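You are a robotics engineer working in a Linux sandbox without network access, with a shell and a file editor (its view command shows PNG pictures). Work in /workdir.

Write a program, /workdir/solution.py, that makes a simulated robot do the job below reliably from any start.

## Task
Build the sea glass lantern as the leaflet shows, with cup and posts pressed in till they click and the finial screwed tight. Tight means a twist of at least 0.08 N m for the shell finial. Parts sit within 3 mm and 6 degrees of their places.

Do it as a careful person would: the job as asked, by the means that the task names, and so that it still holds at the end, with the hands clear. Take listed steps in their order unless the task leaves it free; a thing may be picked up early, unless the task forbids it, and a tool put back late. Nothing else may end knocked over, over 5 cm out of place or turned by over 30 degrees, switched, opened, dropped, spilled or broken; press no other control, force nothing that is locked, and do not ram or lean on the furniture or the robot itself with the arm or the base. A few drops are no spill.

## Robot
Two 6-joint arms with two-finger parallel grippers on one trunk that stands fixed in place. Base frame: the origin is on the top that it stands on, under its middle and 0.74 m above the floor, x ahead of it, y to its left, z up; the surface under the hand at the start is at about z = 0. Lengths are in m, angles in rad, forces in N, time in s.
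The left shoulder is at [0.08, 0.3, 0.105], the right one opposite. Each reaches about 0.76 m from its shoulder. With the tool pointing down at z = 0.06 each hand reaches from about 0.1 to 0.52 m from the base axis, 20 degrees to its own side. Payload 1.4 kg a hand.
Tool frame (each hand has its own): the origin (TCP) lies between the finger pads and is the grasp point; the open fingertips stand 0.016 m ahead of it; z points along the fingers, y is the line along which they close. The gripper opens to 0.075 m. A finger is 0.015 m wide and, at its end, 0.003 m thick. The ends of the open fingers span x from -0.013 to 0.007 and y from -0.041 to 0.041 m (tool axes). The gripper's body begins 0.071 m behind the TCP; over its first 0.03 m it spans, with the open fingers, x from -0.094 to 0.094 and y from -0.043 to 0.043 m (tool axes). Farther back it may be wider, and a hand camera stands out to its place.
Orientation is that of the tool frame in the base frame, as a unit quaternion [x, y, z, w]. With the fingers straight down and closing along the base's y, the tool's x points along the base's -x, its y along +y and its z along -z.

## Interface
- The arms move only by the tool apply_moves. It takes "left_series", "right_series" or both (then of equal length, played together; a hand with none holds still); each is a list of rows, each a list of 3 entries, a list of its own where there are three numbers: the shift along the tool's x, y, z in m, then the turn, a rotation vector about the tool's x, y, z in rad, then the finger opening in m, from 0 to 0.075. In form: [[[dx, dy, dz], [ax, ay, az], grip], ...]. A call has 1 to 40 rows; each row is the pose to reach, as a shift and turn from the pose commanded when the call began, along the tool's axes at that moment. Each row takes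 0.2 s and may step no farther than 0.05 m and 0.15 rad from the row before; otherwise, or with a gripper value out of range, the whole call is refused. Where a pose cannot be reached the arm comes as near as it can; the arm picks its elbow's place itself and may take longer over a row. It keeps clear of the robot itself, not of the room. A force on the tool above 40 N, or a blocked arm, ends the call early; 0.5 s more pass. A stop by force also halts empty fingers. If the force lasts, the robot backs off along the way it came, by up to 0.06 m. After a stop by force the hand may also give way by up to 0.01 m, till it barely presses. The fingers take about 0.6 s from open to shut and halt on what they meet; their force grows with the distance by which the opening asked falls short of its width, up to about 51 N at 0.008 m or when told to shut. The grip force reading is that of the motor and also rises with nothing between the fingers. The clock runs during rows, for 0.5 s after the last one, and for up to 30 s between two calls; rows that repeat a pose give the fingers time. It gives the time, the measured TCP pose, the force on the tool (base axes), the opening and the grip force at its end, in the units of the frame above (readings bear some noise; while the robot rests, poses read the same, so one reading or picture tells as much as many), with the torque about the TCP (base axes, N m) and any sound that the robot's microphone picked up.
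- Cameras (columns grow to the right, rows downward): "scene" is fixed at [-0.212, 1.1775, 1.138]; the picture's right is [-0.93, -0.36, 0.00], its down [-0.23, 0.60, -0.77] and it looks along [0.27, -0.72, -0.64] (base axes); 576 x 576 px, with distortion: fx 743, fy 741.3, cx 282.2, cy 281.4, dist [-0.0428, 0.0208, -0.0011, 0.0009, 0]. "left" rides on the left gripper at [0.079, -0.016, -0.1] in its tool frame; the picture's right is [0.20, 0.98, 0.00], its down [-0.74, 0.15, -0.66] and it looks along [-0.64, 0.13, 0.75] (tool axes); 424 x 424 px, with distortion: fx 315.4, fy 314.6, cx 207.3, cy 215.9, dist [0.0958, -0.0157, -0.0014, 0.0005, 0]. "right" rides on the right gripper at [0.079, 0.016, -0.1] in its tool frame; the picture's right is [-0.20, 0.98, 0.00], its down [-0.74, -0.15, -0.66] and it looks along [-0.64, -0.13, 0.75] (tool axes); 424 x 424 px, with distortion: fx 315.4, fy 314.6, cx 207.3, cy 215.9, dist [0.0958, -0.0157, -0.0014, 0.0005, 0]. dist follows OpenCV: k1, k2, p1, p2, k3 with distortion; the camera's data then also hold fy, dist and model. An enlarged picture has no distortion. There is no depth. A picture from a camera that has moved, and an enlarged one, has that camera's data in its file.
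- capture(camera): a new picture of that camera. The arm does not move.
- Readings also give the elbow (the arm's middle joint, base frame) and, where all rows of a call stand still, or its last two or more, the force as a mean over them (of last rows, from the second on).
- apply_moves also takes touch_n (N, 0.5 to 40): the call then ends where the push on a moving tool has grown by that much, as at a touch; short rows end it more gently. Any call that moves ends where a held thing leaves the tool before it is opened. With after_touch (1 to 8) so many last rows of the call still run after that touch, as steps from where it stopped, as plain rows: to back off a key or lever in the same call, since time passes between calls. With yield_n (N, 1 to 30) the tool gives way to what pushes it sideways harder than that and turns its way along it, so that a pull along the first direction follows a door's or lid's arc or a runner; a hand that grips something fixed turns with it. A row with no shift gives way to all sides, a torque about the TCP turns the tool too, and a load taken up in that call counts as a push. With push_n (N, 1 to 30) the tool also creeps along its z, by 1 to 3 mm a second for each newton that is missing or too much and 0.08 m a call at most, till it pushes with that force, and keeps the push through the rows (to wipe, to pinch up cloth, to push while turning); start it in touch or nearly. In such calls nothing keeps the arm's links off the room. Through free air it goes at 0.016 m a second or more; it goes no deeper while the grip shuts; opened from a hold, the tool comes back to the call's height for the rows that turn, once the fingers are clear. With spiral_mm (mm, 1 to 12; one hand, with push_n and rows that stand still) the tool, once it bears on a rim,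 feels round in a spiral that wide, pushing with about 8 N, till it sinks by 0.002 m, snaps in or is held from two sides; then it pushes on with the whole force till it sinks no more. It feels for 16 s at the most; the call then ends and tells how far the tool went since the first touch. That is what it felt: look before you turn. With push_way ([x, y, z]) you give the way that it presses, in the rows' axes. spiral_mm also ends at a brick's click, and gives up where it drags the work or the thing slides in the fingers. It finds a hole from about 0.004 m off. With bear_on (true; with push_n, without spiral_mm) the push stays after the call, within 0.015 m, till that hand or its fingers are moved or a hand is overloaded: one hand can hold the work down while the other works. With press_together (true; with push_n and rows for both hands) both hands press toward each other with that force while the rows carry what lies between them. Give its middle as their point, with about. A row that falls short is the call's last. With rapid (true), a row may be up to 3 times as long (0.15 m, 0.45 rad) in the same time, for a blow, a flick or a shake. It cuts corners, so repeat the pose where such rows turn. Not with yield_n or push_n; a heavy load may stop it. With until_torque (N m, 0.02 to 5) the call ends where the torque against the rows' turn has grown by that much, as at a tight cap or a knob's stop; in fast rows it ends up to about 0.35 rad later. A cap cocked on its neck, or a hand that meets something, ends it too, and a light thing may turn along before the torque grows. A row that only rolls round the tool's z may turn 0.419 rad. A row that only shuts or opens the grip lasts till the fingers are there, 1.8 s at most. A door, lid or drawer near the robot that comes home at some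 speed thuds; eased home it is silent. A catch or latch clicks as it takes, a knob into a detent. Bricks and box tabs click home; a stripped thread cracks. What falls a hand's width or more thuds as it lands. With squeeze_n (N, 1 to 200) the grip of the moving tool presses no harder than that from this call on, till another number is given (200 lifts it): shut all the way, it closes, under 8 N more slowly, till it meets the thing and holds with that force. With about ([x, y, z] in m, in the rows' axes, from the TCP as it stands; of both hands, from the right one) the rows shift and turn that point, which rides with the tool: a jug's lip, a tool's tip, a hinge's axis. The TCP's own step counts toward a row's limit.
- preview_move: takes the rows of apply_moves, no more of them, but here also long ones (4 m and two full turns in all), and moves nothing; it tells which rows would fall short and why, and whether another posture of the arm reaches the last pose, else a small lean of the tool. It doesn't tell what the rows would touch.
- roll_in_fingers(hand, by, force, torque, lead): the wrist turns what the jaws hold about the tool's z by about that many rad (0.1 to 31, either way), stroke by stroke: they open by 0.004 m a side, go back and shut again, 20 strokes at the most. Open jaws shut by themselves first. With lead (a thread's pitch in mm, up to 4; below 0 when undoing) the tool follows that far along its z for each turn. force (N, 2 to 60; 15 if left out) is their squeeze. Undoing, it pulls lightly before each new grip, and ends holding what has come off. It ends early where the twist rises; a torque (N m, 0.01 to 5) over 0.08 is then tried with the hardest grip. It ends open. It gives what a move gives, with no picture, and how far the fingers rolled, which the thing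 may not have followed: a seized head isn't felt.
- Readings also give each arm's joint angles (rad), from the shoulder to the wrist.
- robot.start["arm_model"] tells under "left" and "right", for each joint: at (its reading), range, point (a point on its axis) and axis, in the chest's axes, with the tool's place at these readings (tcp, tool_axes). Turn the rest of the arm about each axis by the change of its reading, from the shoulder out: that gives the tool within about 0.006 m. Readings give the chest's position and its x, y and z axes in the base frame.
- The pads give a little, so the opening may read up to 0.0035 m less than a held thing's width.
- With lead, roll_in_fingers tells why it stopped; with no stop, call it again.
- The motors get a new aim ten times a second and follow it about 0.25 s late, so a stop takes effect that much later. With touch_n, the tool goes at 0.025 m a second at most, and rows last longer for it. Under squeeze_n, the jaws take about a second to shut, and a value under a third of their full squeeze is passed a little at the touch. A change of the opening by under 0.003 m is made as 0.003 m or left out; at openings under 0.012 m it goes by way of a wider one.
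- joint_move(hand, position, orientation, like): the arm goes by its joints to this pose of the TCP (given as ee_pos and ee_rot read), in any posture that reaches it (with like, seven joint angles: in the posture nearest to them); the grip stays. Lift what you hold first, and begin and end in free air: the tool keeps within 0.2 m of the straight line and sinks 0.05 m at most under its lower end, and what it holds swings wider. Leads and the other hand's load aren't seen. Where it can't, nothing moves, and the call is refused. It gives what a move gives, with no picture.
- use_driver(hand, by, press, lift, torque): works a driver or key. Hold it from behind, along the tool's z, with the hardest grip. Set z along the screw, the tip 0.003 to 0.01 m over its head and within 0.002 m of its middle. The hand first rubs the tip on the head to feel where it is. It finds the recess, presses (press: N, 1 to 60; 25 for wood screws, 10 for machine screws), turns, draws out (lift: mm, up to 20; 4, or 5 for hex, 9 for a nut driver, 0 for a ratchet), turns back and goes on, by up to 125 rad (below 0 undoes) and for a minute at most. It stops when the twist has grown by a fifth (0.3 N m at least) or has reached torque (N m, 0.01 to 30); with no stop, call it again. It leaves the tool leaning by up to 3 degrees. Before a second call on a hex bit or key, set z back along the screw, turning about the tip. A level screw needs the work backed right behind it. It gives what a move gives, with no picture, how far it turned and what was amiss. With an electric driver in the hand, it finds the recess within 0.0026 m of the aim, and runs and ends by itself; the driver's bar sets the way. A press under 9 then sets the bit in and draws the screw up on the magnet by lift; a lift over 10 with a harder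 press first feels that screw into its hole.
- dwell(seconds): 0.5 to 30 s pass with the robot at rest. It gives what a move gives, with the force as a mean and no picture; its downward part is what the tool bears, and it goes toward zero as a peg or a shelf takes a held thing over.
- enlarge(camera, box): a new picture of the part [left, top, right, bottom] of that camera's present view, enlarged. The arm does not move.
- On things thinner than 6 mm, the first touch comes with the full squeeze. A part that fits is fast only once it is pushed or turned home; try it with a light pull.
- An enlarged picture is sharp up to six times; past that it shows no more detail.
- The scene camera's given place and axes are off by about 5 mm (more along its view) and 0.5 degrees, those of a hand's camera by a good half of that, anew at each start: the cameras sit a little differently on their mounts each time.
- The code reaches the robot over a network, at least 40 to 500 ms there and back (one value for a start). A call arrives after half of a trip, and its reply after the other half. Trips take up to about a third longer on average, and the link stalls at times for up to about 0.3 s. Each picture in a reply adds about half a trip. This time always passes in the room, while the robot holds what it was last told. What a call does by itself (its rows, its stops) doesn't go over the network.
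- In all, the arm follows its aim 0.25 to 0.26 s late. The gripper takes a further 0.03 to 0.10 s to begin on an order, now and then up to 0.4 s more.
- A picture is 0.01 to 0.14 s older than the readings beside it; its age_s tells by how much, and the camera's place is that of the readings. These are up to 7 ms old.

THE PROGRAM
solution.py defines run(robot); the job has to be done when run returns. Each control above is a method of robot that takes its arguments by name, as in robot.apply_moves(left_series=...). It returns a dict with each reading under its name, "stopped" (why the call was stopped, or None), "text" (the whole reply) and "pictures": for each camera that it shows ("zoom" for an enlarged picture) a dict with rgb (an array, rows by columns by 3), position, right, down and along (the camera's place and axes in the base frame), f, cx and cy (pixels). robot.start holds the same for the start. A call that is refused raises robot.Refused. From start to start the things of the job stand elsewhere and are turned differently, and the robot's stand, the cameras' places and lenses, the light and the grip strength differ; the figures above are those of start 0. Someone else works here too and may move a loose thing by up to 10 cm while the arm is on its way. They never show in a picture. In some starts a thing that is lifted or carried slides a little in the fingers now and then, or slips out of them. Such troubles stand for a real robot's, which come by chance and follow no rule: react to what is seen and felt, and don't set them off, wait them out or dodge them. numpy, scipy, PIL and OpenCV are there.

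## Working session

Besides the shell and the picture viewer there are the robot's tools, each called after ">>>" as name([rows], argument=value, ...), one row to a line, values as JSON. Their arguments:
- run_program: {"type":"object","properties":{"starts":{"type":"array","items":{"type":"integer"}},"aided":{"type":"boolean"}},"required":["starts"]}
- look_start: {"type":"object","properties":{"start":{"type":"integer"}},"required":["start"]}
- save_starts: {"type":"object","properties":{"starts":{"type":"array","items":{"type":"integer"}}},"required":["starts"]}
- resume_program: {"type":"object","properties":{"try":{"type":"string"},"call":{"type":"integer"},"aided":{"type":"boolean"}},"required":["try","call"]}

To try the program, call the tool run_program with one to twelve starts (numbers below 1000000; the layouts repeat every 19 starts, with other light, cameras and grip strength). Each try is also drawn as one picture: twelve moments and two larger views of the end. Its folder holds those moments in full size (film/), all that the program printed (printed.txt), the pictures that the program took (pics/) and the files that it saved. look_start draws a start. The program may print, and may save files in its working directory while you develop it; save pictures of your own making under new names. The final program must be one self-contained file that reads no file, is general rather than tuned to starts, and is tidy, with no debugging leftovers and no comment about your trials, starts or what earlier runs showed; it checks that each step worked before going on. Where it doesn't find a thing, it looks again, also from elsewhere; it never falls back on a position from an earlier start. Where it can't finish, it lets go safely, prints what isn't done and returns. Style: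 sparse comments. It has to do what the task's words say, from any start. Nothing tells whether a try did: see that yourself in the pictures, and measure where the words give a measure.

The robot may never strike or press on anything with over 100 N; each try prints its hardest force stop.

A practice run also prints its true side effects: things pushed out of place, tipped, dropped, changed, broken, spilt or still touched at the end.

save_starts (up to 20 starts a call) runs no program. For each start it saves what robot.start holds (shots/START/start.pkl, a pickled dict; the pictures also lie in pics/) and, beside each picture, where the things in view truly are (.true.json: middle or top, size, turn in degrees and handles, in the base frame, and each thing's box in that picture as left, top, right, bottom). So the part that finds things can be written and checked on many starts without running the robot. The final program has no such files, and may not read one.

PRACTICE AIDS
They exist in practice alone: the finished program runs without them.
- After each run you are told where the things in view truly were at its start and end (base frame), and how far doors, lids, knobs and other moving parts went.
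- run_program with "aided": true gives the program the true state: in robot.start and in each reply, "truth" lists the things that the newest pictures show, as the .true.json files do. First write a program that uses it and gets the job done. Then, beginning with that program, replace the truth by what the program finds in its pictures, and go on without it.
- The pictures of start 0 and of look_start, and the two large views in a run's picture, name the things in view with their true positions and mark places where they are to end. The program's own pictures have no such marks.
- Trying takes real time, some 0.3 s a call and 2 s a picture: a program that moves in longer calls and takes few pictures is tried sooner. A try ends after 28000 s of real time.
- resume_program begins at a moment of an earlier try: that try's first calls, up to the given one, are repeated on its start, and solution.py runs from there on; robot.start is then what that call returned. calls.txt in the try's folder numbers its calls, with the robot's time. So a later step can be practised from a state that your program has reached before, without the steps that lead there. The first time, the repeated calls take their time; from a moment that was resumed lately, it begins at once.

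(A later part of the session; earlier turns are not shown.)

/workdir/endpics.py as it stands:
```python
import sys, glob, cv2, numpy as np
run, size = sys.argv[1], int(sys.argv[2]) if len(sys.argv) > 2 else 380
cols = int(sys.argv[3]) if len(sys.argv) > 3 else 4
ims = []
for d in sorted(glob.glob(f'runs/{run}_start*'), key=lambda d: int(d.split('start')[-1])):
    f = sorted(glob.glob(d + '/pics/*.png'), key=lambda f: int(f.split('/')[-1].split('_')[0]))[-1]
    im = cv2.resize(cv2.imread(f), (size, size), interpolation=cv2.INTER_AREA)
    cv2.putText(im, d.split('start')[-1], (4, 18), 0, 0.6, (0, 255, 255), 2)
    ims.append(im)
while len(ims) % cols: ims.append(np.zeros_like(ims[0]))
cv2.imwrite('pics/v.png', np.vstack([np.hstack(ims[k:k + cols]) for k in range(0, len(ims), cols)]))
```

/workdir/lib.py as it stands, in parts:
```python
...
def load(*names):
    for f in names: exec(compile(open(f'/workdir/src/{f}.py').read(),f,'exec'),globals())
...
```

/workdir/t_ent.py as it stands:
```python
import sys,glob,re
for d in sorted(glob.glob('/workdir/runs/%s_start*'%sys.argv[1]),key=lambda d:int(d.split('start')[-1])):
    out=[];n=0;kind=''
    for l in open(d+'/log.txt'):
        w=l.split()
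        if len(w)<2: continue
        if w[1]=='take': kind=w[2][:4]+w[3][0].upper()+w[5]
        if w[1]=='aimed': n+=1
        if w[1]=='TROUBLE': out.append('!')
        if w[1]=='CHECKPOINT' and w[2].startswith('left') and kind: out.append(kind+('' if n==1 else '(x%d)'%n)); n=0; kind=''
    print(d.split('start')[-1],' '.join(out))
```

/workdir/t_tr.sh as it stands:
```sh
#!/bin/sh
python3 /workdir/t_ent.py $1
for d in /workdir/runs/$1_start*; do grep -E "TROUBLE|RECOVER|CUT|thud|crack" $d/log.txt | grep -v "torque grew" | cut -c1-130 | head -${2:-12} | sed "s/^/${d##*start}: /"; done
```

>>> run_program(starts=[73,74,75,76,77,78,79,80,81,82,83,84])

```text
start 73: the program ran to its end; ended at 964 s after 507 calls; force stops 0; side effects: none; picture: runs/032_start73/film.png
truly, at the start (base frame, m): lantern base middle [0.257, 0.028, 0.017], turned -75.0 degrees; sea glass pane middle [0.417, -0.204, 0.057], turned 5.0 degrees; sea glass pane middle [0.425, -0.284, 0.057], turned 5.0 degrees; sea glass pane middle [0.421, -0.244, 0.057], turned 5.0 degrees; sea glass pane middle [0.428, -0.324, 0.057], turned 5.0 degrees; votive candle middle [0.055, 0.102, 0.025], turned -48.0 degrees; top frame middle [0.213, 0.377, 0.006], turned -3.0 degrees; lantern roof middle [0.237, -0.212, 0.03], turned 68.0 degrees; corner post middle [0.429, 0.369, 0.07], turned -74.0 degrees; corner post middle [0.443, 0.321, 0.07], turned -74.0 degrees; corner post middle [0.456, 0.272, 0.07], turned -74.0 degrees; corner post middle [0.47, 0.224, 0.07], turned -74.0 degrees; candle cup middle [0.417, 0.076, 0.012], turned -69.0 degrees; pane block middle [0.423, -0.264, 0.013], turned -85.0 degrees; post block middle [0.449, 0.297, 0.014], turned -74.0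 degrees; lantern leaflet middle [0.619, 0.01, 0.133], turned -90.0 degrees
truly, at the end (base frame, m): lantern base middle [0.257, 0.028, 0.017], turned -75.0 degrees; sea glass pane middle [0.245, 0.075, 0.075], turned 15.0 degrees; sea glass pane middle [0.21, 0.016, 0.075], turned 104.0 degrees; sea glass pane middle [0.269, -0.018, 0.075], turned 15.0 degrees; sea glass pane middle [0.303, 0.04, 0.075], turned 105.0 degrees; top frame middle [0.257, 0.028, 0.132], turned -166.0 degrees; lantern roof middle [0.257, 0.028, 0.16], turned 13.0 degrees; corner post middle [0.223, -0.031, 0.074], turned -165.0 degrees; corner post middle [0.198, 0.062, 0.074], turned -165.0 degrees; corner post middle [0.316, -0.006, 0.074], turned -165.0 degrees; shell finial middle [0.257, 0.028, 0.202], turned -48.0 degrees; pane block middle [0.423, -0.264, 0.013], turned -85.0 degrees; post block middle [0.449, 0.296, 0.014], turned -74.0 degrees

start 74: the program ran to its end; ended at 1100 s after 586 calls; force stops 0; side effects: none; picture: runs/032_start74/film.png
truly, at the start (base frame, m): lantern base middle [0.336, -0.113, 0.017], turned 9.0 degrees; sea glass pane middle [0.426, -0.268, 0.057], turned 8.0 degrees; sea glass pane middle [0.437, -0.348, 0.057], turned 8.0 degrees; sea glass pane middle [0.431, -0.308, 0.057], turned 8.0 degrees; sea glass pane middle [0.443, -0.387, 0.057], turned 8.0 degrees; votive candle middle [0.241, 0.043, 0.025], turned 156.0 degrees; top frame middle [0.258, 0.275, 0.006], turned 54.0 degrees; lantern roof middle [0.298, -0.363, 0.03], turned 178.0 degrees; corner post middle [0.404, 0.181, 0.07], turned -92.0 degrees; corner post middle [0.402, 0.131, 0.07], turned -92.0 degrees; corner post middle [0.4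, 0.081, 0.07], turned -92.0 degrees; corner post middle [0.397, 0.031, 0.07], turned -92.0 degrees; candle cup middle [0.155, -0.119, 0.012], turned -84.0 degrees; shell finial middle [0.158, -0.385, 0.014], turned -86.0 degrees; post block middle [0.401, 0.106, 0.014], turned -92.0 degrees; thumb nut middle [0.545, 0.51, 0.008], turned 90.0 degrees
truly, at the end (base frame, m): lantern base middle [0.306, -0.089, 0.017], turned -4.0 degrees; sea glass pane middle [0.302, -0.137, 0.075], turned -5.0 degrees; sea glass pane middle [0.354, -0.094, 0.075], turned 85.0 degrees; sea glass pane middle [0.31, -0.042, 0.075], turned -4.0 degrees; sea glass pane middle [0.258, -0.086, 0.075], turned 86.0 degrees; votive candle middle [0.307, -0.089, 0.062], turned 139.0 degrees; top frame middle [0.306, -0.089, 0.132], turned -95.0 degrees; lantern roof middle [0.306, -0.089, 0.16], turned 174.0 degrees; corner post middle [0.35, -0.141, 0.074], turned 176.0 degrees; corner post middle [0.255, -0.134, 0.074], turned 176.0 degrees; corner post middle [0.262, -0.038, 0.074], turned 176.0 degrees; shell finial middle [0.306, -0.089, 0.202], turned -66.0 degrees; pane block middle [0.434, -0.328, 0.013], turned -82.0 degrees; post block middle [0.4, 0.106, 0.014], turned -92.0 degrees; thumb nut middle [0.545, 0.51, 0.008], turned 90.0 degrees; wick bar middle [0.48, 0.58, 0.007], turned -90.0 degrees

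start 75: the program ran to its end; ended at 1202 s after 647 calls; force stops 0; side effects: none; picture: runs/032_start75/film.png
truly, at the start (base frame, m): lantern base middle [0.367, 0.038, 0.017], turned -98.0 degrees; sea glass pane middle [0.42, -0.155, 0.057], turned 7.0 degrees; sea glass pane middle [0.43, -0.235, 0.057], turned 7.0 degrees; sea glass pane middle [0.425, -0.195, 0.057], turned 7.0 degrees; sea glass pane middle [0.435, -0.274, 0.057], turned 7.0 degrees; votive candle middle [0.188, 0.031, 0.025], turned -30.0 degrees; top frame middle [0.237, 0.377, 0.006], turned -75.0 degrees; lantern roof middle [0.162, -0.098, 0.03], turned 40.0 degrees; corner post middle [0.417, 0.334, 0.07], turned -101.0 degrees; corner post middle [0.408, 0.285, 0.07], turned -101.0 degrees; corner post middle [0.399, 0.236, 0.07], turned -101.0 degrees; corner post middle [0.389, 0.187, 0.07], turned -101.0 degrees; candle cup middle [0.227, 0.157, 0.012], turned 137.0 degrees; shell finial middle [0.145, -0.301, 0.014], turned -157.0 degrees; pane block middle [0.428, -0.215, 0.013], turned -83.0 degrees; post block middle [0.403, 0.26, 0.014], turned -101.0 degrees
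truly, at the end (base frame, m): lantern base middle [0.321, 0.043, 0.017], turned -83.0 degrees; sea glass pane middle [0.273, 0.036, 0.075], turned 98.0 degrees; top frame middle [0.321, 0.043, 0.132], turned 97.0 degrees; lantern roof middle [0.321, 0.043, 0.16], turned 6.0 degrees; corner post middle [0.375, 0.001, 0.074], turned -172.0 degrees; corner post middle [0.363, 0.096, 0.074], turned -83.0 degrees; corner post middle [0.28, -0.011, 0.074], turned -172.0 degrees; corner post middle [0.267, 0.084, 0.074], turned -172.0 degrees; shell finial middle [0.321, 0.043, 0.202], turned -76.0 degrees; post block middle [0.403, 0.26, 0.014], turned -101.0 degrees; pane block middle [0.428, -0.215, 0.013], turned -83.0 degrees; lantern leaflet middle [0.608, 0.082, 0.133], turned -90.0 degrees

start 76: the program ran to its end; ended at 1098 s after 561 calls; force stops 0; side effects: none; picture: runs/032_start76/film.png
truly, at the start (base frame, m): lantern base middle [0.213, 0.05, 0.017], turned 94.0 degrees; sea glass pane middle [0.327, -0.299, 0.057], turned -26.0 degrees; sea glass pane middle [0.292, -0.371, 0.057], turned -26.0 degrees; sea glass pane middle [0.31, -0.335, 0.057], turned -26.0 degrees; sea glass pane middle [0.275, -0.407, 0.057], turned -26.0 degrees; votive candle middle [0.386, 0.297, 0.025], turned 121.0 degrees; top frame middle [0.193, 0.246, 0.006], turned 1.0 degrees; lantern roof middle [0.216, -0.125, 0.03], turned -54.0 degrees; corner post middle [0.413, 0.197, 0.07], turned -90.0 degrees; corner post middle [0.413, 0.097, 0.07], turned -90.0 degrees; corner post middle [0.413, 0.047, 0.07], turned -90.0 degrees; candle cup middle [0.445, -0.032, 0.012], turned 79.0 degrees; shell finial middle [0.441, -0.13, 0.014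], turned 75.0 degrees; pane block middle [0.301, -0.353, 0.013], turned -116.0 degrees; post block middle [0.413, 0.122, 0.014], turned -90.0 degrees; thumb nut middle [0.545, 0.51, 0.008], turned 90.0 degrees
truly, at the end (base frame, m): lantern base middle [0.199, 0.053, 0.017], turned 114.0 degrees; sea glass pane middle [0.218, 0.009, 0.075], turned 24.0 degrees; sea glass pane middle [0.243, 0.071, 0.075], turned 114.0 degrees; sea glass pane middle [0.18, 0.097, 0.075], turned 24.0 degrees; top frame middle [0.199, 0.053, 0.132], turned -67.0 degrees; lantern roof middle [0.199, 0.053, 0.16], turned -68.0 degrees; corner post middle [0.174, -0.011, 0.074], turned -156.0 degrees; corner post middle [0.136, 0.077, 0.074], turned -156.0 degrees; corner post middle [0.262, 0.028, 0.074], turned -156.0 degrees; shell finial middle [0.199, 0.053, 0.202], turned -64.0 degrees; pane block middle [0.301, -0.353, 0.013], turned -116.0 degrees; post block middle [0.413, 0.122, 0.014], turned -90.0 degrees; lantern leaflet middle [0.619, -0.09, 0.133], turned -90.0 degrees

start 77: the program ran to its end; ended at 1297 s after 698 calls; force stops 0; side effects: none; picture: runs/032_start77/film.png
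truly, at the start (base frame, m): lantern base middle [0.331, -0.098, 0.017], turned -101.0 degrees; sea glass pane middle [0.449, -0.323, 0.057], turned 1.0 degrees; sea glass pane middle [0.451, -0.403, 0.057], turned 1.0 degrees; sea glass pane middle [0.45, -0.363, 0.057], turned 1.0 degrees; sea glass pane middle [0.452, -0.443, 0.057], turned 1.0 degrees; votive candle middle [0.317, 0.035, 0.025], turned -177.0 degrees; top frame middle [0.294, 0.229, 0.006], turned 45.0 degrees; lantern roof middle [0.322, -0.347, 0.03], turned 0.0 degrees; corner post middle [0.461, 0.186, 0.07], turned -100.0 degrees; corner post middle [0.453, 0.137, 0.07], turned -100.0 degrees; corner post middle [0.444, 0.088, 0.07], turned -100.0 degrees; corner post middle [0.435, 0.039, 0.07], turned -100.0 degrees; candle cup middle [0.152, 0.011, 0.012], turned 44.0 degrees; shell finial middle [0.315, -0.475, 0.014], turned 107.0 degrees; post block middle [0.448, 0.112, 0.014], turned -100.0 degrees; pane block middle [0.451, -0.383, 0.013], turned -89.0 degrees
truly, at the end (base frame, m): lantern base middle [0.331, -0.098, 0.017], turned -101.0 degrees; sea glass pane middle [0.323, -0.146, 0.075], turned -10.0 degrees; sea glass pane middle [0.284, -0.09, 0.075], turned 79.0 degrees; sea glass pane middle [0.34, -0.051, 0.075], turned -10.0 degrees; sea glass pane middle [0.378, -0.107, 0.075], turned 80.0 degrees; top frame middle [0.331, -0.098, 0.132], turned 79.0 degrees; lantern roof middle [0.331, -0.098, 0.16], turned 78.0 degrees; corner post middle [0.369, -0.154, 0.074], turned -102.0 degrees; corner post middle [0.387, -0.06, 0.074], turned -102.0 degrees; corner post middle [0.275, -0.137, 0.074], turned 169.0 degrees; corner post middle [0.293, -0.042, 0.074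], turned 170.0 degrees; shell finial middle [0.331, -0.098, 0.202], turned -95.0 degrees; pane block middle [0.451, -0.383, 0.013], turned -89.0 degrees; post block middle [0.448, 0.112, 0.014], turned -100.0 degrees; thumb nut middle [0.545, 0.51, 0.008], turned 90.0 degrees; lantern leaflet middle [0.619, -0.09, 0.133], turned -90.0 degrees

start 78: the program ran to its end; ended at 1057 s after 558 calls; force stops 0; side effects: none; picture: runs/032_start78/film.png
truly, at the start (base frame, m): lantern base middle [0.203, -0.104, 0.017], turned 6.0 degrees; sea glass pane middle [0.421, -0.287, 0.057], turned 13.0 degrees; sea glass pane middle [0.439, -0.365, 0.057], turned 13.0 degrees; sea glass pane middle [0.43, -0.326, 0.057], turned 13.0 degrees; sea glass pane middle [0.448, -0.404, 0.057], turned 13.0 degrees; votive candle middle [0.24, 0.032, 0.025], turned -134.0 degrees; top frame middle [0.201, 0.213, 0.006], turned 83.0 degrees; lantern roof middle [0.183, -0.277, 0.03], turned -173.0 degrees; corner post middle [0.377, 0.188, 0.07], turned -100.0 degrees; corner post middle [0.369, 0.139, 0.07], turned -100.0 degrees; corner post middle [0.36, 0.09, 0.07], turned -100.0 degrees; corner post middle [0.352, 0.04, 0.07], turned -100.0 degrees; candle cup middle [0.408, -0.159, 0.012], turned 162.0 degrees; shell finial middle [0.317, -0.3, 0.014], turned -106.0 degrees; pane block middle [0.435, -0.345, 0.013], turned -77.0 degrees; post block middle [0.364, 0.114, 0.014], turned -100.0 degrees
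truly, at the end (base frame, m): lantern base middle [0.203, -0.104, 0.017], turned 6.0 degrees; sea glass pane middle [0.208, -0.151, 0.075], turned 6.0 degrees; sea glass pane middle [0.156, -0.108, 0.075], turned 95.0 degrees; sea glass pane middle [0.199, -0.056, 0.075], turned 6.0 degrees; sea glass pane middle [0.251, -0.099, 0.075], turned 95.0 degrees; top frame middle [0.203, -0.104, 0.132], turned -85.0 degrees; lantern roof middle [0.203, -0.104, 0.16], turned 94.0 degrees; corner post middle [0.256, -0.147, 0.074], turned -174.0 degrees; corner post middle [0.16, -0.156, 0.074], turned -174.0 degrees; corner post middle [0.246, -0.051, 0.074], turned -174.0 degrees; corner post middle [0.151, -0.061, 0.074], turned -174.0 degrees; shell finial middle [0.203, -0.104, 0.202], turned -74.0 degrees; pane block middle [0.434, -0.345, 0.013], turned -77.0 degrees; post block middle [0.364, 0.114, 0.014], turned -100.0 degrees

start 79: the program ran to its end; ended at 992 s after 569 calls; force stops 0; side effects: none; picture: runs/032_start79/film.png
truly, at the start (base frame, m): lantern base middle [0.184, -0.022, 0.017], turned -82.0 degrees; sea glass pane middle [0.425, -0.232, 0.057], turned -9.0 degrees; sea glass pane middle [0.412, -0.311, 0.057], turned -9.0 degrees; sea glass pane middle [0.419, -0.271, 0.057], turned -9.0 degrees; sea glass pane middle [0.406, -0.35, 0.057], turned -9.0 degrees; votive candle middle [0.16, 0.22, 0.025], turned 99.0 degrees; top frame middle [0.219, 0.346, 0.006], turned 151.0 degrees; lantern roof middle [0.402, -0.033, 0.03], turned 85.0 degrees; corner post middle [0.456, 0.254, 0.07], turned -109.0 degrees; corner post middle [0.44, 0.206, 0.07], turned -109.0 degrees; corner post middle [0.424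, 0.159, 0.07], turned -109.0 degrees; corner post middle [0.408, 0.111, 0.07], turned -109.0 degrees; candle cup middle [0.292, 0.125, 0.012], turned -119.0 degrees; shell finial middle [0.292, -0.211, 0.014], turned -61.0 degrees; pane block middle [0.416, -0.291, 0.013], turned -99.0 degrees; post block middle [0.432, 0.182, 0.014], turned -109.0 degrees
truly, at the end (base frame, m): lantern base middle [0.2, -0.031, 0.017], turned -72.0 degrees; sea glass pane middle [0.154, -0.046, 0.075], turned 108.0 degrees; top frame middle [0.2, -0.031, 0.132], turned 18.0 degrees; lantern roof middle [0.2, -0.031, 0.16], turned 107.0 degrees; corner post middle [0.23, 0.03, 0.074], turned -162.0 degrees; corner post middle [0.139, 0.0, 0.074], turned -161.0 degrees; corner post middle [0.169, -0.091, 0.074], turned -162.0 degrees; shell finial middle [0.2, -0.031, 0.202], turned -138.0 degrees; pane block middle [0.416, -0.291, 0.013], turned -99.0 degrees; post block middle [0.432, 0.183, 0.014], turned -109.0 degrees

start 80: the program ran to its end; ended at 1280 s after 584 calls; force stops 0; side effects: none; picture: runs/032_start80/film.png
truly, at the start (base frame, m): lantern base middle [0.259, -0.081, 0.017], turned -131.0 degrees; sea glass pane middle [0.442, -0.192, 0.057], turned -1.0 degrees; sea glass pane middle [0.44, -0.272, 0.057], turned -1.0 degrees; sea glass pane middle [0.441, -0.232, 0.057], turned -1.0 degrees; sea glass pane middle [0.439, -0.312, 0.057], turned -1.0 degrees; votive candle middle [0.241, 0.094, 0.025], turned -68.0 degrees; top frame middle [0.218, 0.315, 0.006], turned -3.0 degrees; lantern roof middle [0.282, -0.287, 0.03], turned -2.0 degrees; corner post middle [0.407, 0.208, 0.07], turned -83.0 degrees;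 corner post middle [0.412, 0.158, 0.07], turned -83.0 degrees; corner post middle [0.418, 0.109, 0.07], turned -83.0 degrees; corner post middle [0.424, 0.059, 0.07], turned -83.0 degrees; candle cup middle [0.442, -0.044, 0.012], turned 89.0 degrees; shell finial middle [0.475, -0.465, 0.014], turned -96.0 degrees; pane block middle [0.44, -0.252, 0.013], turned -91.0 degrees; post block middle [0.415, 0.134, 0.014], turned -83.0 degrees
truly, at the end (base frame, m): lantern base middle [0.243, -0.071, 0.017], turned -164.0 degrees; sea glass pane middle [0.197, -0.084, 0.075], turned 106.0 degrees; sea glass pane middle [0.23, -0.024, 0.075], turned 16.0 degrees; sea glass pane middle [0.289, -0.058, 0.075], turned 106.0 degrees; sea glass pane middle [0.256, -0.117, 0.075], turned 16.0 degrees; votive candle middle [0.243, -0.071, 0.062], turned -82.0 degrees; top frame middle [0.243, -0.071, 0.132], turned -165.0 degrees; lantern roof middle [0.243, -0.071, 0.16], turned 14.0 degrees; corner post middle [0.184, -0.038, 0.074], turned -164.0 degrees; corner post middle [0.21, -0.13, 0.074], turned -164.0 degrees; corner post middle [0.303, -0.104, 0.074], turned -164.0 degrees; candle cup middle [0.243, -0.071, 0.038], turned 94.0 degrees; shell finial middle [0.243, -0.071, 0.202], turned -59.0 degrees; pane block middle [0.44, -0.252, 0.013], turned -91.0 degrees; post block middle [0.415, 0.134, 0.014], turned -83.0 degrees; thumb nut middle [0.545, 0.51, 0.008], turned 90.0 degrees

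start 81: the program ran to its end; ended at 1369 s after 646 calls; force stops 0; side effects: none; picture: runs/032_start81/film.png
truly, at the start (base frame, m): lantern base middle [0.248, -0.122, 0.017], turned 23.0 degrees; sea glass pane middle [0.391, -0.284, 0.057], turned -9.0 degrees; sea glass pane middle [0.378, -0.362, 0.057], turned -9.0 degrees; sea glass pane middle [0.385, -0.323, 0.057], turned -9.0 degrees; sea glass pane middle [0.372, -0.402, 0.057], turned -9.0 degrees; votive candle middle [0.351, 0.052, 0.025], turned 4.0 degrees; top frame middle [0.185, 0.19, 0.006], turned -77.0 degrees; lantern roof middle [0.211, -0.364, 0.03], turned 100.0 degrees; corner post middle [0.34, 0.293, 0.07], turned -97.0 degrees; corner post middle [0.334, 0.244, 0.07], turned -97.0 degrees; corner post middle [0.323, 0.144, 0.07], turned -97.0 degrees; candle cup middle [0.442, -0.099, 0.012], turned 3.0 degrees; pane block middle [0.381, -0.343, 0.013], turned -99.0 degrees; post block middle [0.332, 0.219, 0.014], turned -97.0 degrees; lantern leaflet middle [0.603, -0.112, 0.133], turned -88.0 degrees; thumb nut middle [0.545, 0.51, 0.008], turned 90.0 degrees
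truly, at the end (base frame, m): lantern base middle [0.241, -0.06, 0.017], turned 18.0 degrees; sea glass pane middle [0.227, -0.014, 0.075], turned 17.0 degrees; sea glass pane middle [0.287, -0.045, 0.075], turned 108.0 degrees; sea glass pane middle [0.255, -0.106, 0.075], turned 18.0 degrees; sea glass pane middle [0.195, -0.074, 0.075], turned 108.0 degrees; top frame middle [0.241, -0.06, 0.132], turned -73.0 degrees; lantern roof middle [0.241, -0.06, 0.16], turned 106.0 degrees; corner post middle [0.301, -0.091, 0.074], turned -163.0 degrees; corner post middle [0.21, -0.12, 0.074], turned -162.0 degrees; corner post middle [0.272, 0.0, 0.074], turned -162.0 degrees; corner post middle [0.181, -0.029, 0.074], turned -162.0 degrees; shell finial middle [0.241, -0.06, 0.202], turned -111.0 degrees; post block middle [0.331, 0.219, 0.014], turned -96.0 degrees; pane block middle [0.381, -0.343, 0.013], turned -99.0 degrees; lantern leaflet middle [0.603, -0.112, 0.133], turned -88.0 degrees

start 82: the program ran to its end; ended at 1058 s after 585 calls; force stops 0; side effects: none; picture: runs/032_start82/film.png
truly, at the start (base frame, m): lantern base middle [0.297, 0.06, 0.017], turned 152.0 degrees; sea glass pane middle [0.447, -0.183, 0.057], turned -22.0 degrees; sea glass pane middle [0.417, -0.258, 0.057], turned -22.0 degrees; sea glass pane middle [0.432, -0.221, 0.057], turned -22.0 degrees; sea glass pane middle [0.402, -0.295, 0.057], turned -22.0 degrees; top frame middle [0.21, 0.405, 0.006], turned 66.0 degrees; lantern roof middle [0.209, -0.153, 0.03], turned -172.0 degrees; corner post middle [0.415, 0.38, 0.07], turned -117.0 degrees; corner post middle [0.393, 0.335, 0.07], turned -117.0 degrees; corner post middle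 [0.37, 0.291, 0.07], turned -117.0 degrees; corner post middle [0.348, 0.246, 0.07], turned -117.0 degrees; candle cup middle [0.467, -0.041, 0.012], turned 111.0 degrees; shell finial middle [0.565, -0.286, 0.014], turned -55.0 degrees; pane block middle [0.425, -0.239, 0.013], turned -112.0 degrees; post block middle [0.381, 0.313, 0.014], turned -117.0 degrees; lantern leaflet middle [0.619, 0.01, 0.133], turned -90.0 degrees
truly, at the end (base frame, m): lantern base middle [0.288, 0.039, 0.017], turned 111.0 degrees; sea glass pane middle [0.244, 0.022, 0.075], turned 111.0 degrees; sea glass pane middle [0.271, 0.084, 0.075], turned 21.0 degrees; top frame middle [0.289, 0.039, 0.132], turned -70.0 degrees; lantern roof middle [0.289, 0.039, 0.16], turned -161.0 degrees; corner post middle [0.261, -0.023, 0.074], turned -159.0 degrees; corner post middle [0.316, 0.101, 0.074], turned -159.0 degrees; shell finial middle [0.289, 0.039, 0.202], turned -43.0 degrees; post block middle [0.381, 0.313, 0.014], turned -117.0 degrees; pane block middle [0.424, -0.239, 0.013], turned -112.0 degrees

start 83: the program ran to its end; ended at 1260 s after 569 calls; force stops 0; side effects: none; picture: runs/032_start83/film.png
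truly, at the start (base frame, m): lantern base middle [0.158, -0.079, 0.017], turned -10.0 degrees; sea glass pane middle [0.366, -0.308, 0.057], turned 6.0 degrees; sea glass pane middle [0.374, -0.388, 0.057], turned 6.0 degrees; sea glass pane middle [0.37, -0.348, 0.057], turned 6.0 degrees; sea glass pane middle [0.378, -0.428, 0.057], turned 6.0 degrees; votive candle middle [0.509, 0.174, 0.025], turned -62.0 degrees; top frame middle [0.187, 0.149, 0.006], turned -48.0 degrees; lantern roof middle [0.23, -0.299, 0.03], turned 10.0 degrees; corner post middle [0.393, 0.286, 0.07], turned -100.0 degrees; corner post middle [0.384, 0.237, 0.07], turned -100.0 degrees; corner post middle [0.376, 0.188, 0.07], turned -100.0 degrees; corner post middle [0.368, 0.138, 0.07], turned -100.0 degrees; candle cup middle [0.424, 0.023, 0.012], turned 92.0 degrees; shell finial middle [0.356, -0.176, 0.014], turned -21.0 degrees; pane block middle [0.372, -0.368, 0.013], turned -84.0 degrees; post block middle [0.38, 0.212, 0.014], turned -100.0 degrees
truly, at the end (base frame, m): lantern base middle [0.222, -0.056, 0.017], turned 4.0 degrees; sea glass pane middle [0.225, -0.104, 0.075], turned 4.0 degrees; sea glass pane middle [0.218, -0.008, 0.075], turned 4.0 degrees; sea glass pane middle [0.27, -0.053, 0.075], turned 94.0 degrees; votive candle middle [0.222, -0.057, 0.062], turned -71.0 degrees; top frame middle [0.222, -0.056, 0.132], turned -86.0 degrees; lantern roof middle [0.222, -0.056, 0.16], turned 93.0 degrees; corner post middle [0.273, -0.101, 0.074], turned -175.0 degrees; corner post middle [0.177, -0.108, 0.074], turned -175.0 degrees; corner post middle [0.266, -0.005, 0.074], turned -176.0 degrees; corner post middle [0.17, -0.012, 0.074], turned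 -175.0 degrees; shell finial middle [0.222, -0.056, 0.202], turned -116.0 degrees; pane block middle [0.372, -0.368, 0.013], turned -84.0 degrees; post block middle [0.38, 0.213, 0.014], turned -100.0 degrees; lantern leaflet middle [0.583, -0.103, 0.133], turned -86.0 degrees

start 84: the program ran to its end; ended at 1052 s after 541 calls; force stops 0; side effects: none; picture: runs/032_start84/film.png
truly, at the start (base frame, m): lantern base middle [0.335, -0.05, 0.017], turned -3.0 degrees; sea glass pane middle [0.451, -0.305, 0.057], turned -9.0 degrees; sea glass pane middle [0.438, -0.384, 0.057], turned -9.0 degrees; sea glass pane middle [0.445, -0.344, 0.057], turned -9.0 degrees; sea glass pane middle [0.432, -0.423, 0.057], turned -9.0 degrees; votive candle middle [0.481, 0.247, 0.025], turned 5.0 degrees; top frame middle [0.22, 0.228, 0.006], turned 104.0 degrees; lantern roof middle [0.292, -0.278, 0.03], turned -94.0 degrees; corner post middle [0.401, 0.293, 0.07], turned -98.0 degrees; corner post middle [0.394, 0.244, 0.07], turned -98.0 degrees; corner post middle [0.387, 0.194, 0.07], turned -98.0 degrees; candle cup middle [0.473, -0.111, 0.012], turned -20.0 degrees; shell finial middle [0.113, -0.186, 0.014], turned -25.0 degrees; post block middle [0.391, 0.219, 0.014], turned -98.0 degrees; pane block middle [0.441, -0.364, 0.013], turned -99.0 degrees; thumb nut middle [0.545, 0.51, 0.008], turned 90.0 degrees
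truly, at the end (base frame, m): lantern base middle [0.335, -0.05, 0.017], turned -3.0 degrees; sea glass pane middle [0.333, -0.098, 0.075], turned -2.0 degrees; sea glass pane middle [0.288, -0.048, 0.075], turned 87.0 degrees; sea glass pane middle [0.337, -0.002, 0.075], turned -3.0 degrees; sea glass pane middle [0.383, -0.052, 0.075], turned 87.0 degrees; votive candle middle [0.335, -0.05, 0.062], turned 22.0 degrees; top frame middle [0.335, -0.05, 0.132], turned -3.0 degrees; lantern roof middle [0.335, -0.05, 0.16], turned -94.0 degrees; corner post middle [0.381, -0.1, 0.074], turned 178.0 degrees; corner post middle [0.285, -0.096, 0.074], turned 178.0 degrees; corner post middle [0.289, 0.0, 0.074], turned 178.0 degrees; shell finial middle [0.335, -0.05, 0.202], turned -56.0 degrees; post block middle [0.39, 0.219, 0.014], turned -98.0 degrees; pane block middle [0.441, -0.364, 0.013], turned -99.0 degrees; thumb nut middle [0.545, 0.51, 0.008], turned 90.0 degrees; wick bar middle [0.48, 0.58, 0.007], turned -90.0 degrees
```

```bash
cd /workdir; cp -r src old/src_032; ./t_tr.sh 032; grep -c Traceback runs/032_*/log.txt | grep -v ':0'; cat runs/032_*/printed.txt; python3 endpics.py 032 330 4
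```

```text
73 cupL5 candL5 postL15 postL15 postL15 postL20 paneR30 paneR40 paneR30 paneR40 framL20 roofR35 finiR25
74 cupR0 candR5 postL20 postL25 postL25 postL55 paneR31 paneR41 paneR36 paneR41 framL25 roofR40 finiR25
75 cupL0 candL5 postL10(x2) postL15 postL15 postL20 paneR31 paneR46 paneR31 paneR46 framL20 ! roofL30 finiR35
76 cupR10 candL5 postL15 postL15 postL20 postL20(x2) paneR31 paneR36 paneR31 paneR41 framL20 roofR35 ! finiR20
77 cupR0 candR5 postL20 postL25 postL25 postL55(x2) paneR31 paneR36(x6) paneR26 paneR31(x3) framL30 roofR30 finiR20
78 cupR0 candR5 postL15 postL15 postL20 postL25 paneR36 paneR41 paneR36 paneR36 ! framL20 roofR40 finiR25
79 cupL0 candL5 postL15 postL15 postL15 postL15 paneR31 paneR31 paneR31 paneR36 framL20 roofL25 finiR18
80 cupR10 candL10 postL15 postL15 postL20 postL25 paneR36 paneR46 paneR26 paneR31 framL20 roofR25 finiR20
81 cupR0 candL10 postL10 postL10 postL20 postL20 paneR26 paneR31 paneR36 paneR46 framL20 ! roofR30 finiR45
82 cupR10 ! candL10 postL15 postL15 postL15 postL20 paneR36 paneR46 paneR26 paneR36 framL20 roofL30 finiR25(x2)
83 cupL10 candL15 postL15 postL15 postL20 postL25 paneR36 paneR41 paneR31 paneR36 framL20 roofR35 finiR15
84 cupR10 candL15 postL15 postL20 postL20 postL30 paneR31 paneR41 paneR31 paneR41 framL25 roofR35 finiR35
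75:  668    call 305 right CUT stopped in row 5 (right hand): the held thing left the tool; the commanded pose is now the measured one
75:  668 TROUBLE the roof was not where it should be
75:  668 RECOVER roof right [ 0.2  -0.06  0.13]
76:  648 TROUBLE the finial was not where it should be
76:  648 RECOVER finial None [ 0.45 -0.11  0.01]
77:  357    call 160 left CUT stopped in row 3 (left hand): the arm was blocked; the commanded pose is now the measured one heard: sna
78:  526 TROUBLE the frame was not where it should be
78:  526 RECOVER frame None [0.2  0.21 0.  ]
81:  719    call 294 right CUT stopped in row 10 (right hand): the held thing left the tool; the commanded pose is now the measured on
81:  719 TROUBLE the roof was not where it should be
81:  719 RECOVER roof right [ 0.27 -0.23  0.17]
82:    0    call 1 left CUT out of reach left hand out of reach, approached as far as the arm can: row 2 (row 2: joint 4 at its end (1
82:  152 TROUBLE the candle was not where it should be
82:  152 RECOVER candle None [0.19 0.22 0.  ]
```

View /workdir/pics/v.png

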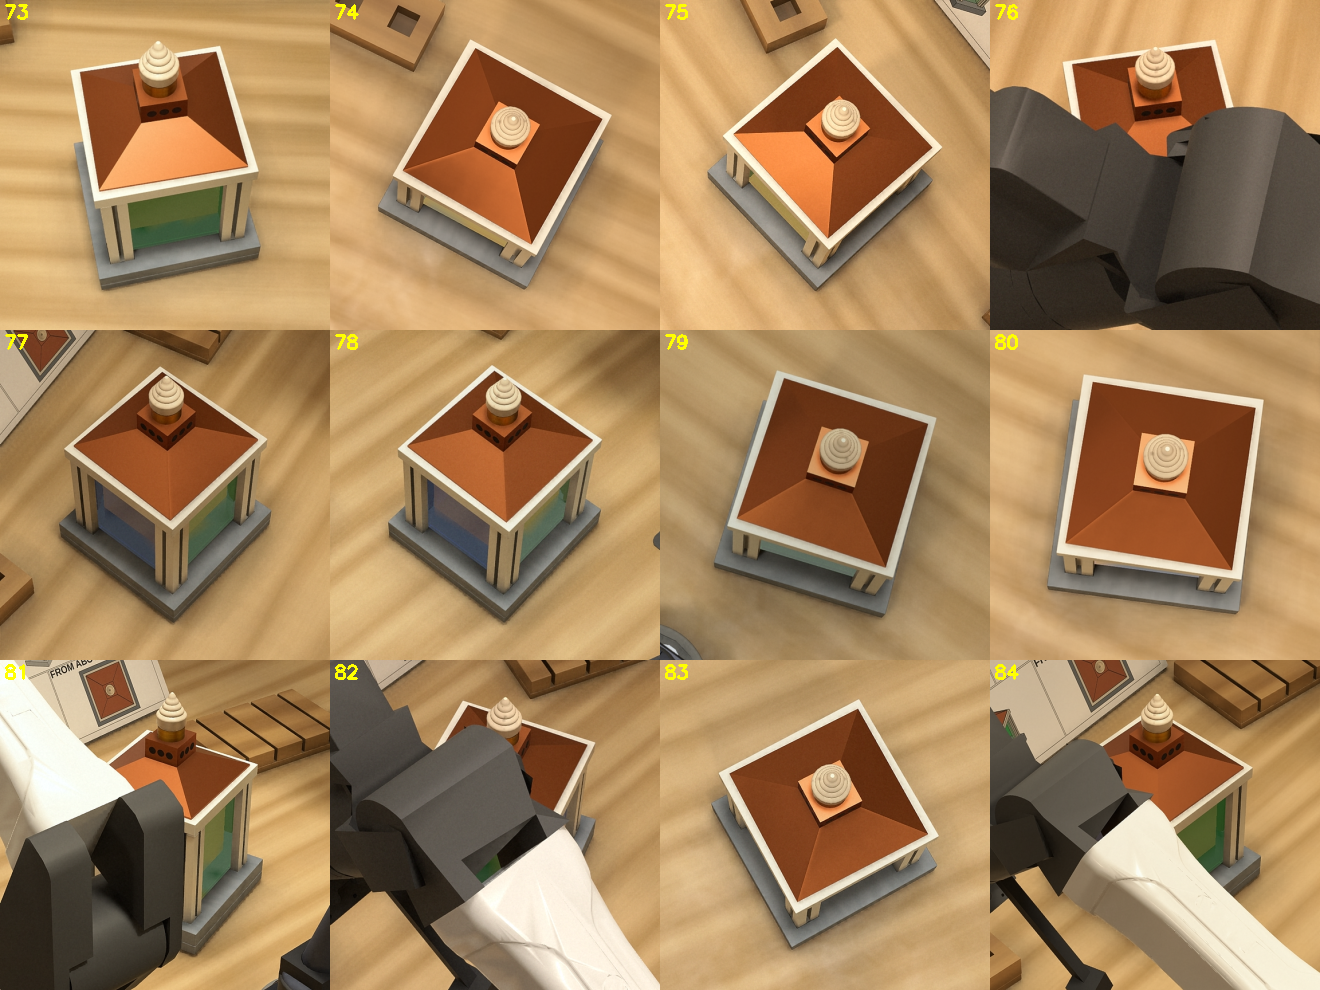

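```bash
cd /workdir && python3 - <<'EOF'
import cv2, numpy as np, re, glob
ims=[]
for s in (73,74,76,78,80,83):
    d=f'runs/032_start{s}'
    for l in open(d+'/log.txt'):
        if 'candidate' in l and 'leaflet' in l and l.strip().endswith('True'):
            n=int(l.split()[2]); ims.append(cv2.resize(cv2.imread(f'{d}/s{n:03d}.jpg'),(440,440))); break
cv2.imwrite('pics/v.png',np.vstack([np.hstack(ims[:3]),np.hstack(ims[3:6])]))
im=cv2.imread('runs/032_start77/film.png'); print(im.shape)
EOF
awk '/take post/{n++} n==4' runs/032_start77/log.txt | grep -vE " see " | cut -c1-150 | sed -n '1,32p'; awk '/take pane/{n++} n==2' runs/032_start77/log.txt | grep -E "aimed|down|take|hover" | cut -c1-130
```

```text
(1000, 1280, 3)
 290 take post left tilt 55 [-0.31 -0.06  2.23  0.03  0.11  0.08] 
 298    miss [2.09 0.09 0.33 1.05 5.26 1.24] gap 19.2 60.0
 300    hover [-1.15  0.63  1.14  0.71  0.73  0.71] tilt 55
 309    sight left [True, True] [ -3.    -0.78  33.26 -12.86   6.51  15.5 ] +-3.34
 311    sight scene [True, True] [ -1.19  -1.12  33.63 -15.35  -0.94   8.94] +-0.30
 315    sight left [True, True] [-0.75  2.37 17.34 14.51  3.08 10.39] +-0.42
 316    sight scene [True, True] [-0.84  2.32 17.39 14.69  3.86  8.62] +-0.29
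 320    aimed [ 0.33 -0.35 14.39  1.9   2.79  0.75]
 321    down to 12.0 [ 1.27  0.52 14.61 -1.51 -2.88  0.48] [1.8, -6.0, 1.3]
 323    down to 8.0 [  1.64  -0.2   12.58  -0.27 -10.48   2.74] [0.4, -3.7, 5.0]
 325    down to 4.0 [  2.21  -0.09  12.22  -7.63 -15.88   4.27] [-0.4, -3.4, 7.0]
 338    sight left [True, True] [-2.3   1.35 15.64  7.18 11.56  6.99] +-4.11
 339    sight scene [True, True] [-1.7   1.17 16.54  6.62  7.59  4.51] +-0.42
 340    sight right [True, True] [-1.92  1.38 16.51  5.98  7.46  2.51] +-0.15
 342    aimed [-0.55 -0.01 16.3   5.32  2.39 -1.89]
 343    down to 12.0 [ 0.03  0.15  8.69  1.6  -0.93  1.75] [1.5, -2.6, 1.5]
 345    down to 8.0 [-0.17  0.25  7.17  4.16 -1.03 -0.04] [1.1, -4.5, 0.9]
 347    down to 4.0 [ 0.05  0.24  3.14  2.45 -0.75 -1.5 ] [0.4, -4.0, 0.7]
 349    down to 0.0 [ 0.37 -0.15  2.63 -2.05 -3.04 -0.57] [0.6, -3.6, 2.6]
 353    press 10 [-0.3, -1.7, 13.4] False
 354    press 17 [-2.1, 3.2, 18.3] False
 357    call 160 left CUT stopped in row 3 (left hand): the arm was blocked; the commanded pose is now the measured one heard: snap / stops so far: 1 
 357    seated [  2.61   0.64  -0.4   -5.21 -13.35   5.97] [0.6, -0.9, 2.4]
 361    verify [ -0.11   0.15   0.39   5.27   2.45 -18.01]
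 361 CHECKPOINT left7 call 234
 361 take pane right tilt 31 [-0.07  0.13  1.89  0.6   0.05  0.08] 
 370    miss [ 0.77 -0.04  1.42  3.3   5.63  1.78] gap 2.4 60.2
 372    hover [ 0.66 -0.04  1.45  1.37 -0.38 -0.77] tilt 30
 381    sight right [True, True] [ -2.87  -3.27 123.11 -24.95   3.64   7.92] +-1.31
 382    sight scene [True, True] [ -3.1   -3.22 123.06 -24.93   4.41   5.11] +-0.29
 387    sight right [True, True] [  0.73  -0.25 113.15 -12.85  -3.67   2.67] +-0.49
 388    sight scene [True, True] [  0.61  -0.21 113.17 -11.95  -3.84   1.11] +-0.24
 422 take pane right tilt 36 [-0.19  0.1   1.95  0.5   0.12  0.18] 
 431    hover [ 0.87  0.25  1.13  1.43 -0.52 -0.97] tilt 36
 452    aimed [  0.07  -1.05 110.56  -3.44   0.66   1.84]
 453    down to 108.0 [ -1.52  -2.95 102.36  -8.45   6.44  -5.08] [3.2, 3.0, 2.7]
 455    down to 103.0 [ -2.52  -1.36 100.69 -11.05   3.35   6.89] [2.5, 1.8, 4.6]
 457    down to 98.0 [ -1.81  -1.69 100.6    0.05  -8.19   7.33] [-1.0, -1.0, 3.0]
 459    down to 93.0 [ -1.67  -1.7  100.14   3.98 -11.01   6.95] [0.0, 0.6, 9.8]
 482    aimed [ -0.14  -1.   111.74  -2.12  -0.8   -0.9 ]
 483    down to 108.0 [ -1.81  -3.26 102.39 -13.17  10.62  -2.62] [1.7, 3.1, 1.6]
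 485    down to 103.0 [ -2.35  -2.64 100.91  -8.11   1.73   0.62] [1.7, 1.8, 3.1]
 486    down to 98.0 [ -1.91  -2.06 100.71  -0.11  -5.2    4.1 ] [-2.1, -1.3, 2.7]
 488    down to 93.0 [ -1.86  -1.94 100.28   4.61  -7.4    3.63] [0.2, 2.0, 11.5]
 506    aimed [  0.36   1.72 109.64  -3.83  -6.37   6.43]
 507    down to 108.0 [ -1.47  -2.73 100.85 -15.02  10.94   1.29] [1.7, 3.4, 2.8]
 509    down to 103.0 [ -1.29  -2.72 100.74  -7.5    4.05   0.66] [1.5, 4.1, 4.8]
 511    down to 98.0 [ -1.11  -2.67 100.64   0.62  -0.95   2.39] [1.3, 4.7, 7.8]
 513    down to 93.0 [ -1.4   -1.59 100.34   5.35  -9.75   4.98] [1.5, 0.4, 9.5]
 530    aimed [ -0.83  -1.45 111.38  -2.69  -0.43  -1.26]
 532    down to 108.0 [ -1.51  -2.85 103.37 -11.45   8.97  -4.38] [-0.1, 2.0, 2.2]
 533    down to 103.0 [ -2.27  -1.66 101.1   -6.    -4.38   4.17] [3.2, 2.8, 4.2]
 535    down to 98.0 [ -1.91  -1.77 100.43  -6.09  -7.8   15.42] [-0.2, 0.7, 6.7]
 537    down to 93.0 [ -1.76  -1.68 100.03  -3.79  -7.95  13.54] [0.8, 3.1, 12.6]
 559    aimed [ -0.43  -3.87 109.3  -12.72   4.45  -4.45]
 560    down to 108.0 [ -0.84  -3.64 101.17 -14.78   8.95  -3.74] [2.3, 4.9, 4.7]
 562    down to 103.0 [ -0.47  -3.74 100.78  -8.91   2.1   -3.1 ] [1.6, 3.4, 4.2]
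 564    down to 98.0 [ -0.63  -2.59 100.98  -3.15 -12.9    9.92] [1.4, 2.0, 6.1]
 566    down to 93.0 [ -0.98  -2.36 100.47   0.18 -13.08  10.43] [0.8, 1.4, 10.9]
 586    aimed [ -1.11  -1.67 108.92 -11.65   6.72  -2.15]
 587    down to 108.0 [ -0.7   -1.13 101.74 -11.32   8.59  -2.48] [1.5, 3.6, 0.9]
 589    down to 103.0 [  0.28  -0.91  96.91 -12.63   6.92   2.45] [2.3, 4.6, 2.5]
 591    down to 98.0 [ 0.12 -0.69 92.67 -5.49  4.39 -2.1 ] [2.4, 4.0, 2.2]
 593    down to 93.0 [ -0.56   0.58  87.78 -10.19   2.57   0.08] [4.0, 4.3, 2.7]
 595    down to 88.0 [ -0.63  -0.13  83.44 -10.69   0.3    7.74] [1.8, 4.2, 2.7]
 598    down to 62.6 [ -0.02  -0.7   56.03 -17.79   3.27   2.77] [1.8, 3.9, 1.6]
 601    down to 41.7 [  0.47  -0.86  35.37 -13.15  -1.58   0.25] [1.4, 4.2, 1.7]
 604    down to 20.9 [ 0.45 -0.99 14.54 -8.16 -2.65 -2.5 ] [1.7, 3.7, 1.8]
 607    down to 0.0 [ 1.09 -0.67  0.96 -5.64 -6.51  3.47] [0.7, 4.4, 5.3]
```

View /workdir/pics/v.png

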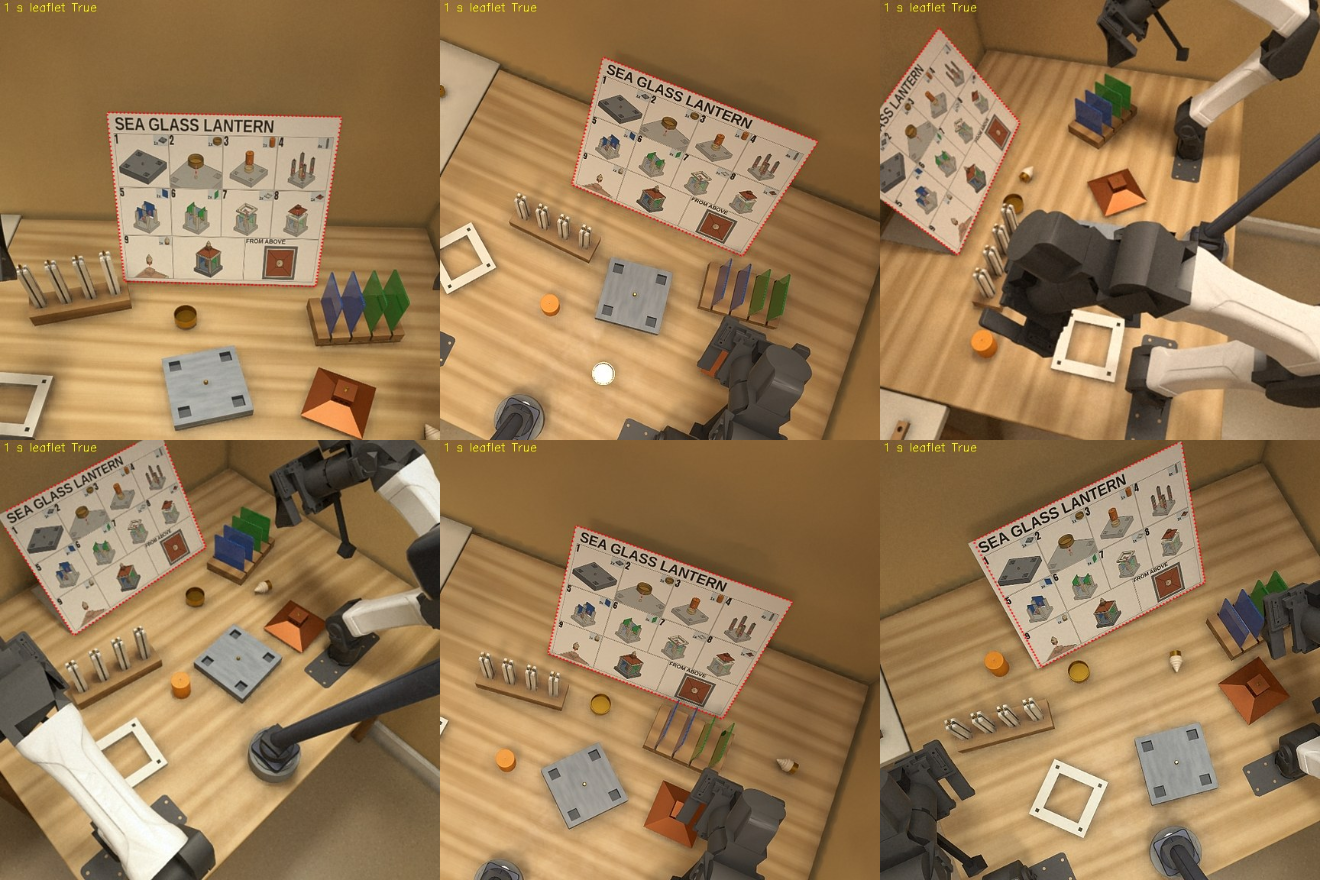

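```bash
cd /workdir && cat > t_lag.py <<'EOF'
import pickle, sys, numpy as np
np.set_printoptions(precision=0, suppress=True, linewidth=200)
C = pickle.load(open(f'runs/{sys.argv[1]}/calls.pkl', 'rb'))
a, b = int(sys.argv[2]), int(sys.argv[3])
for k in range(a, b):
    c, p = C[k], C[k - 1]
    print(k, c['hand'][0], 'daim', (c['aim'] - p['aim']) * 1000, 'dq', (c['q'] - p['q']) * 1000, 'lag', (c['aim'] - c['q']) * 1000)
EOF
python3 - <<'EOF'
import pickle, numpy as np
C = pickle.load(open('/workdir/runs/032_start77/calls.pkl', 'rb'))
print([k for k,c in enumerate(C) if c['options'].get('squeeze_n')][:14])
EOF
```

```text
[25, 50, 67, 90, 113, 136, 166, 194, 292, 317, 368, 392, 413, 425]
```

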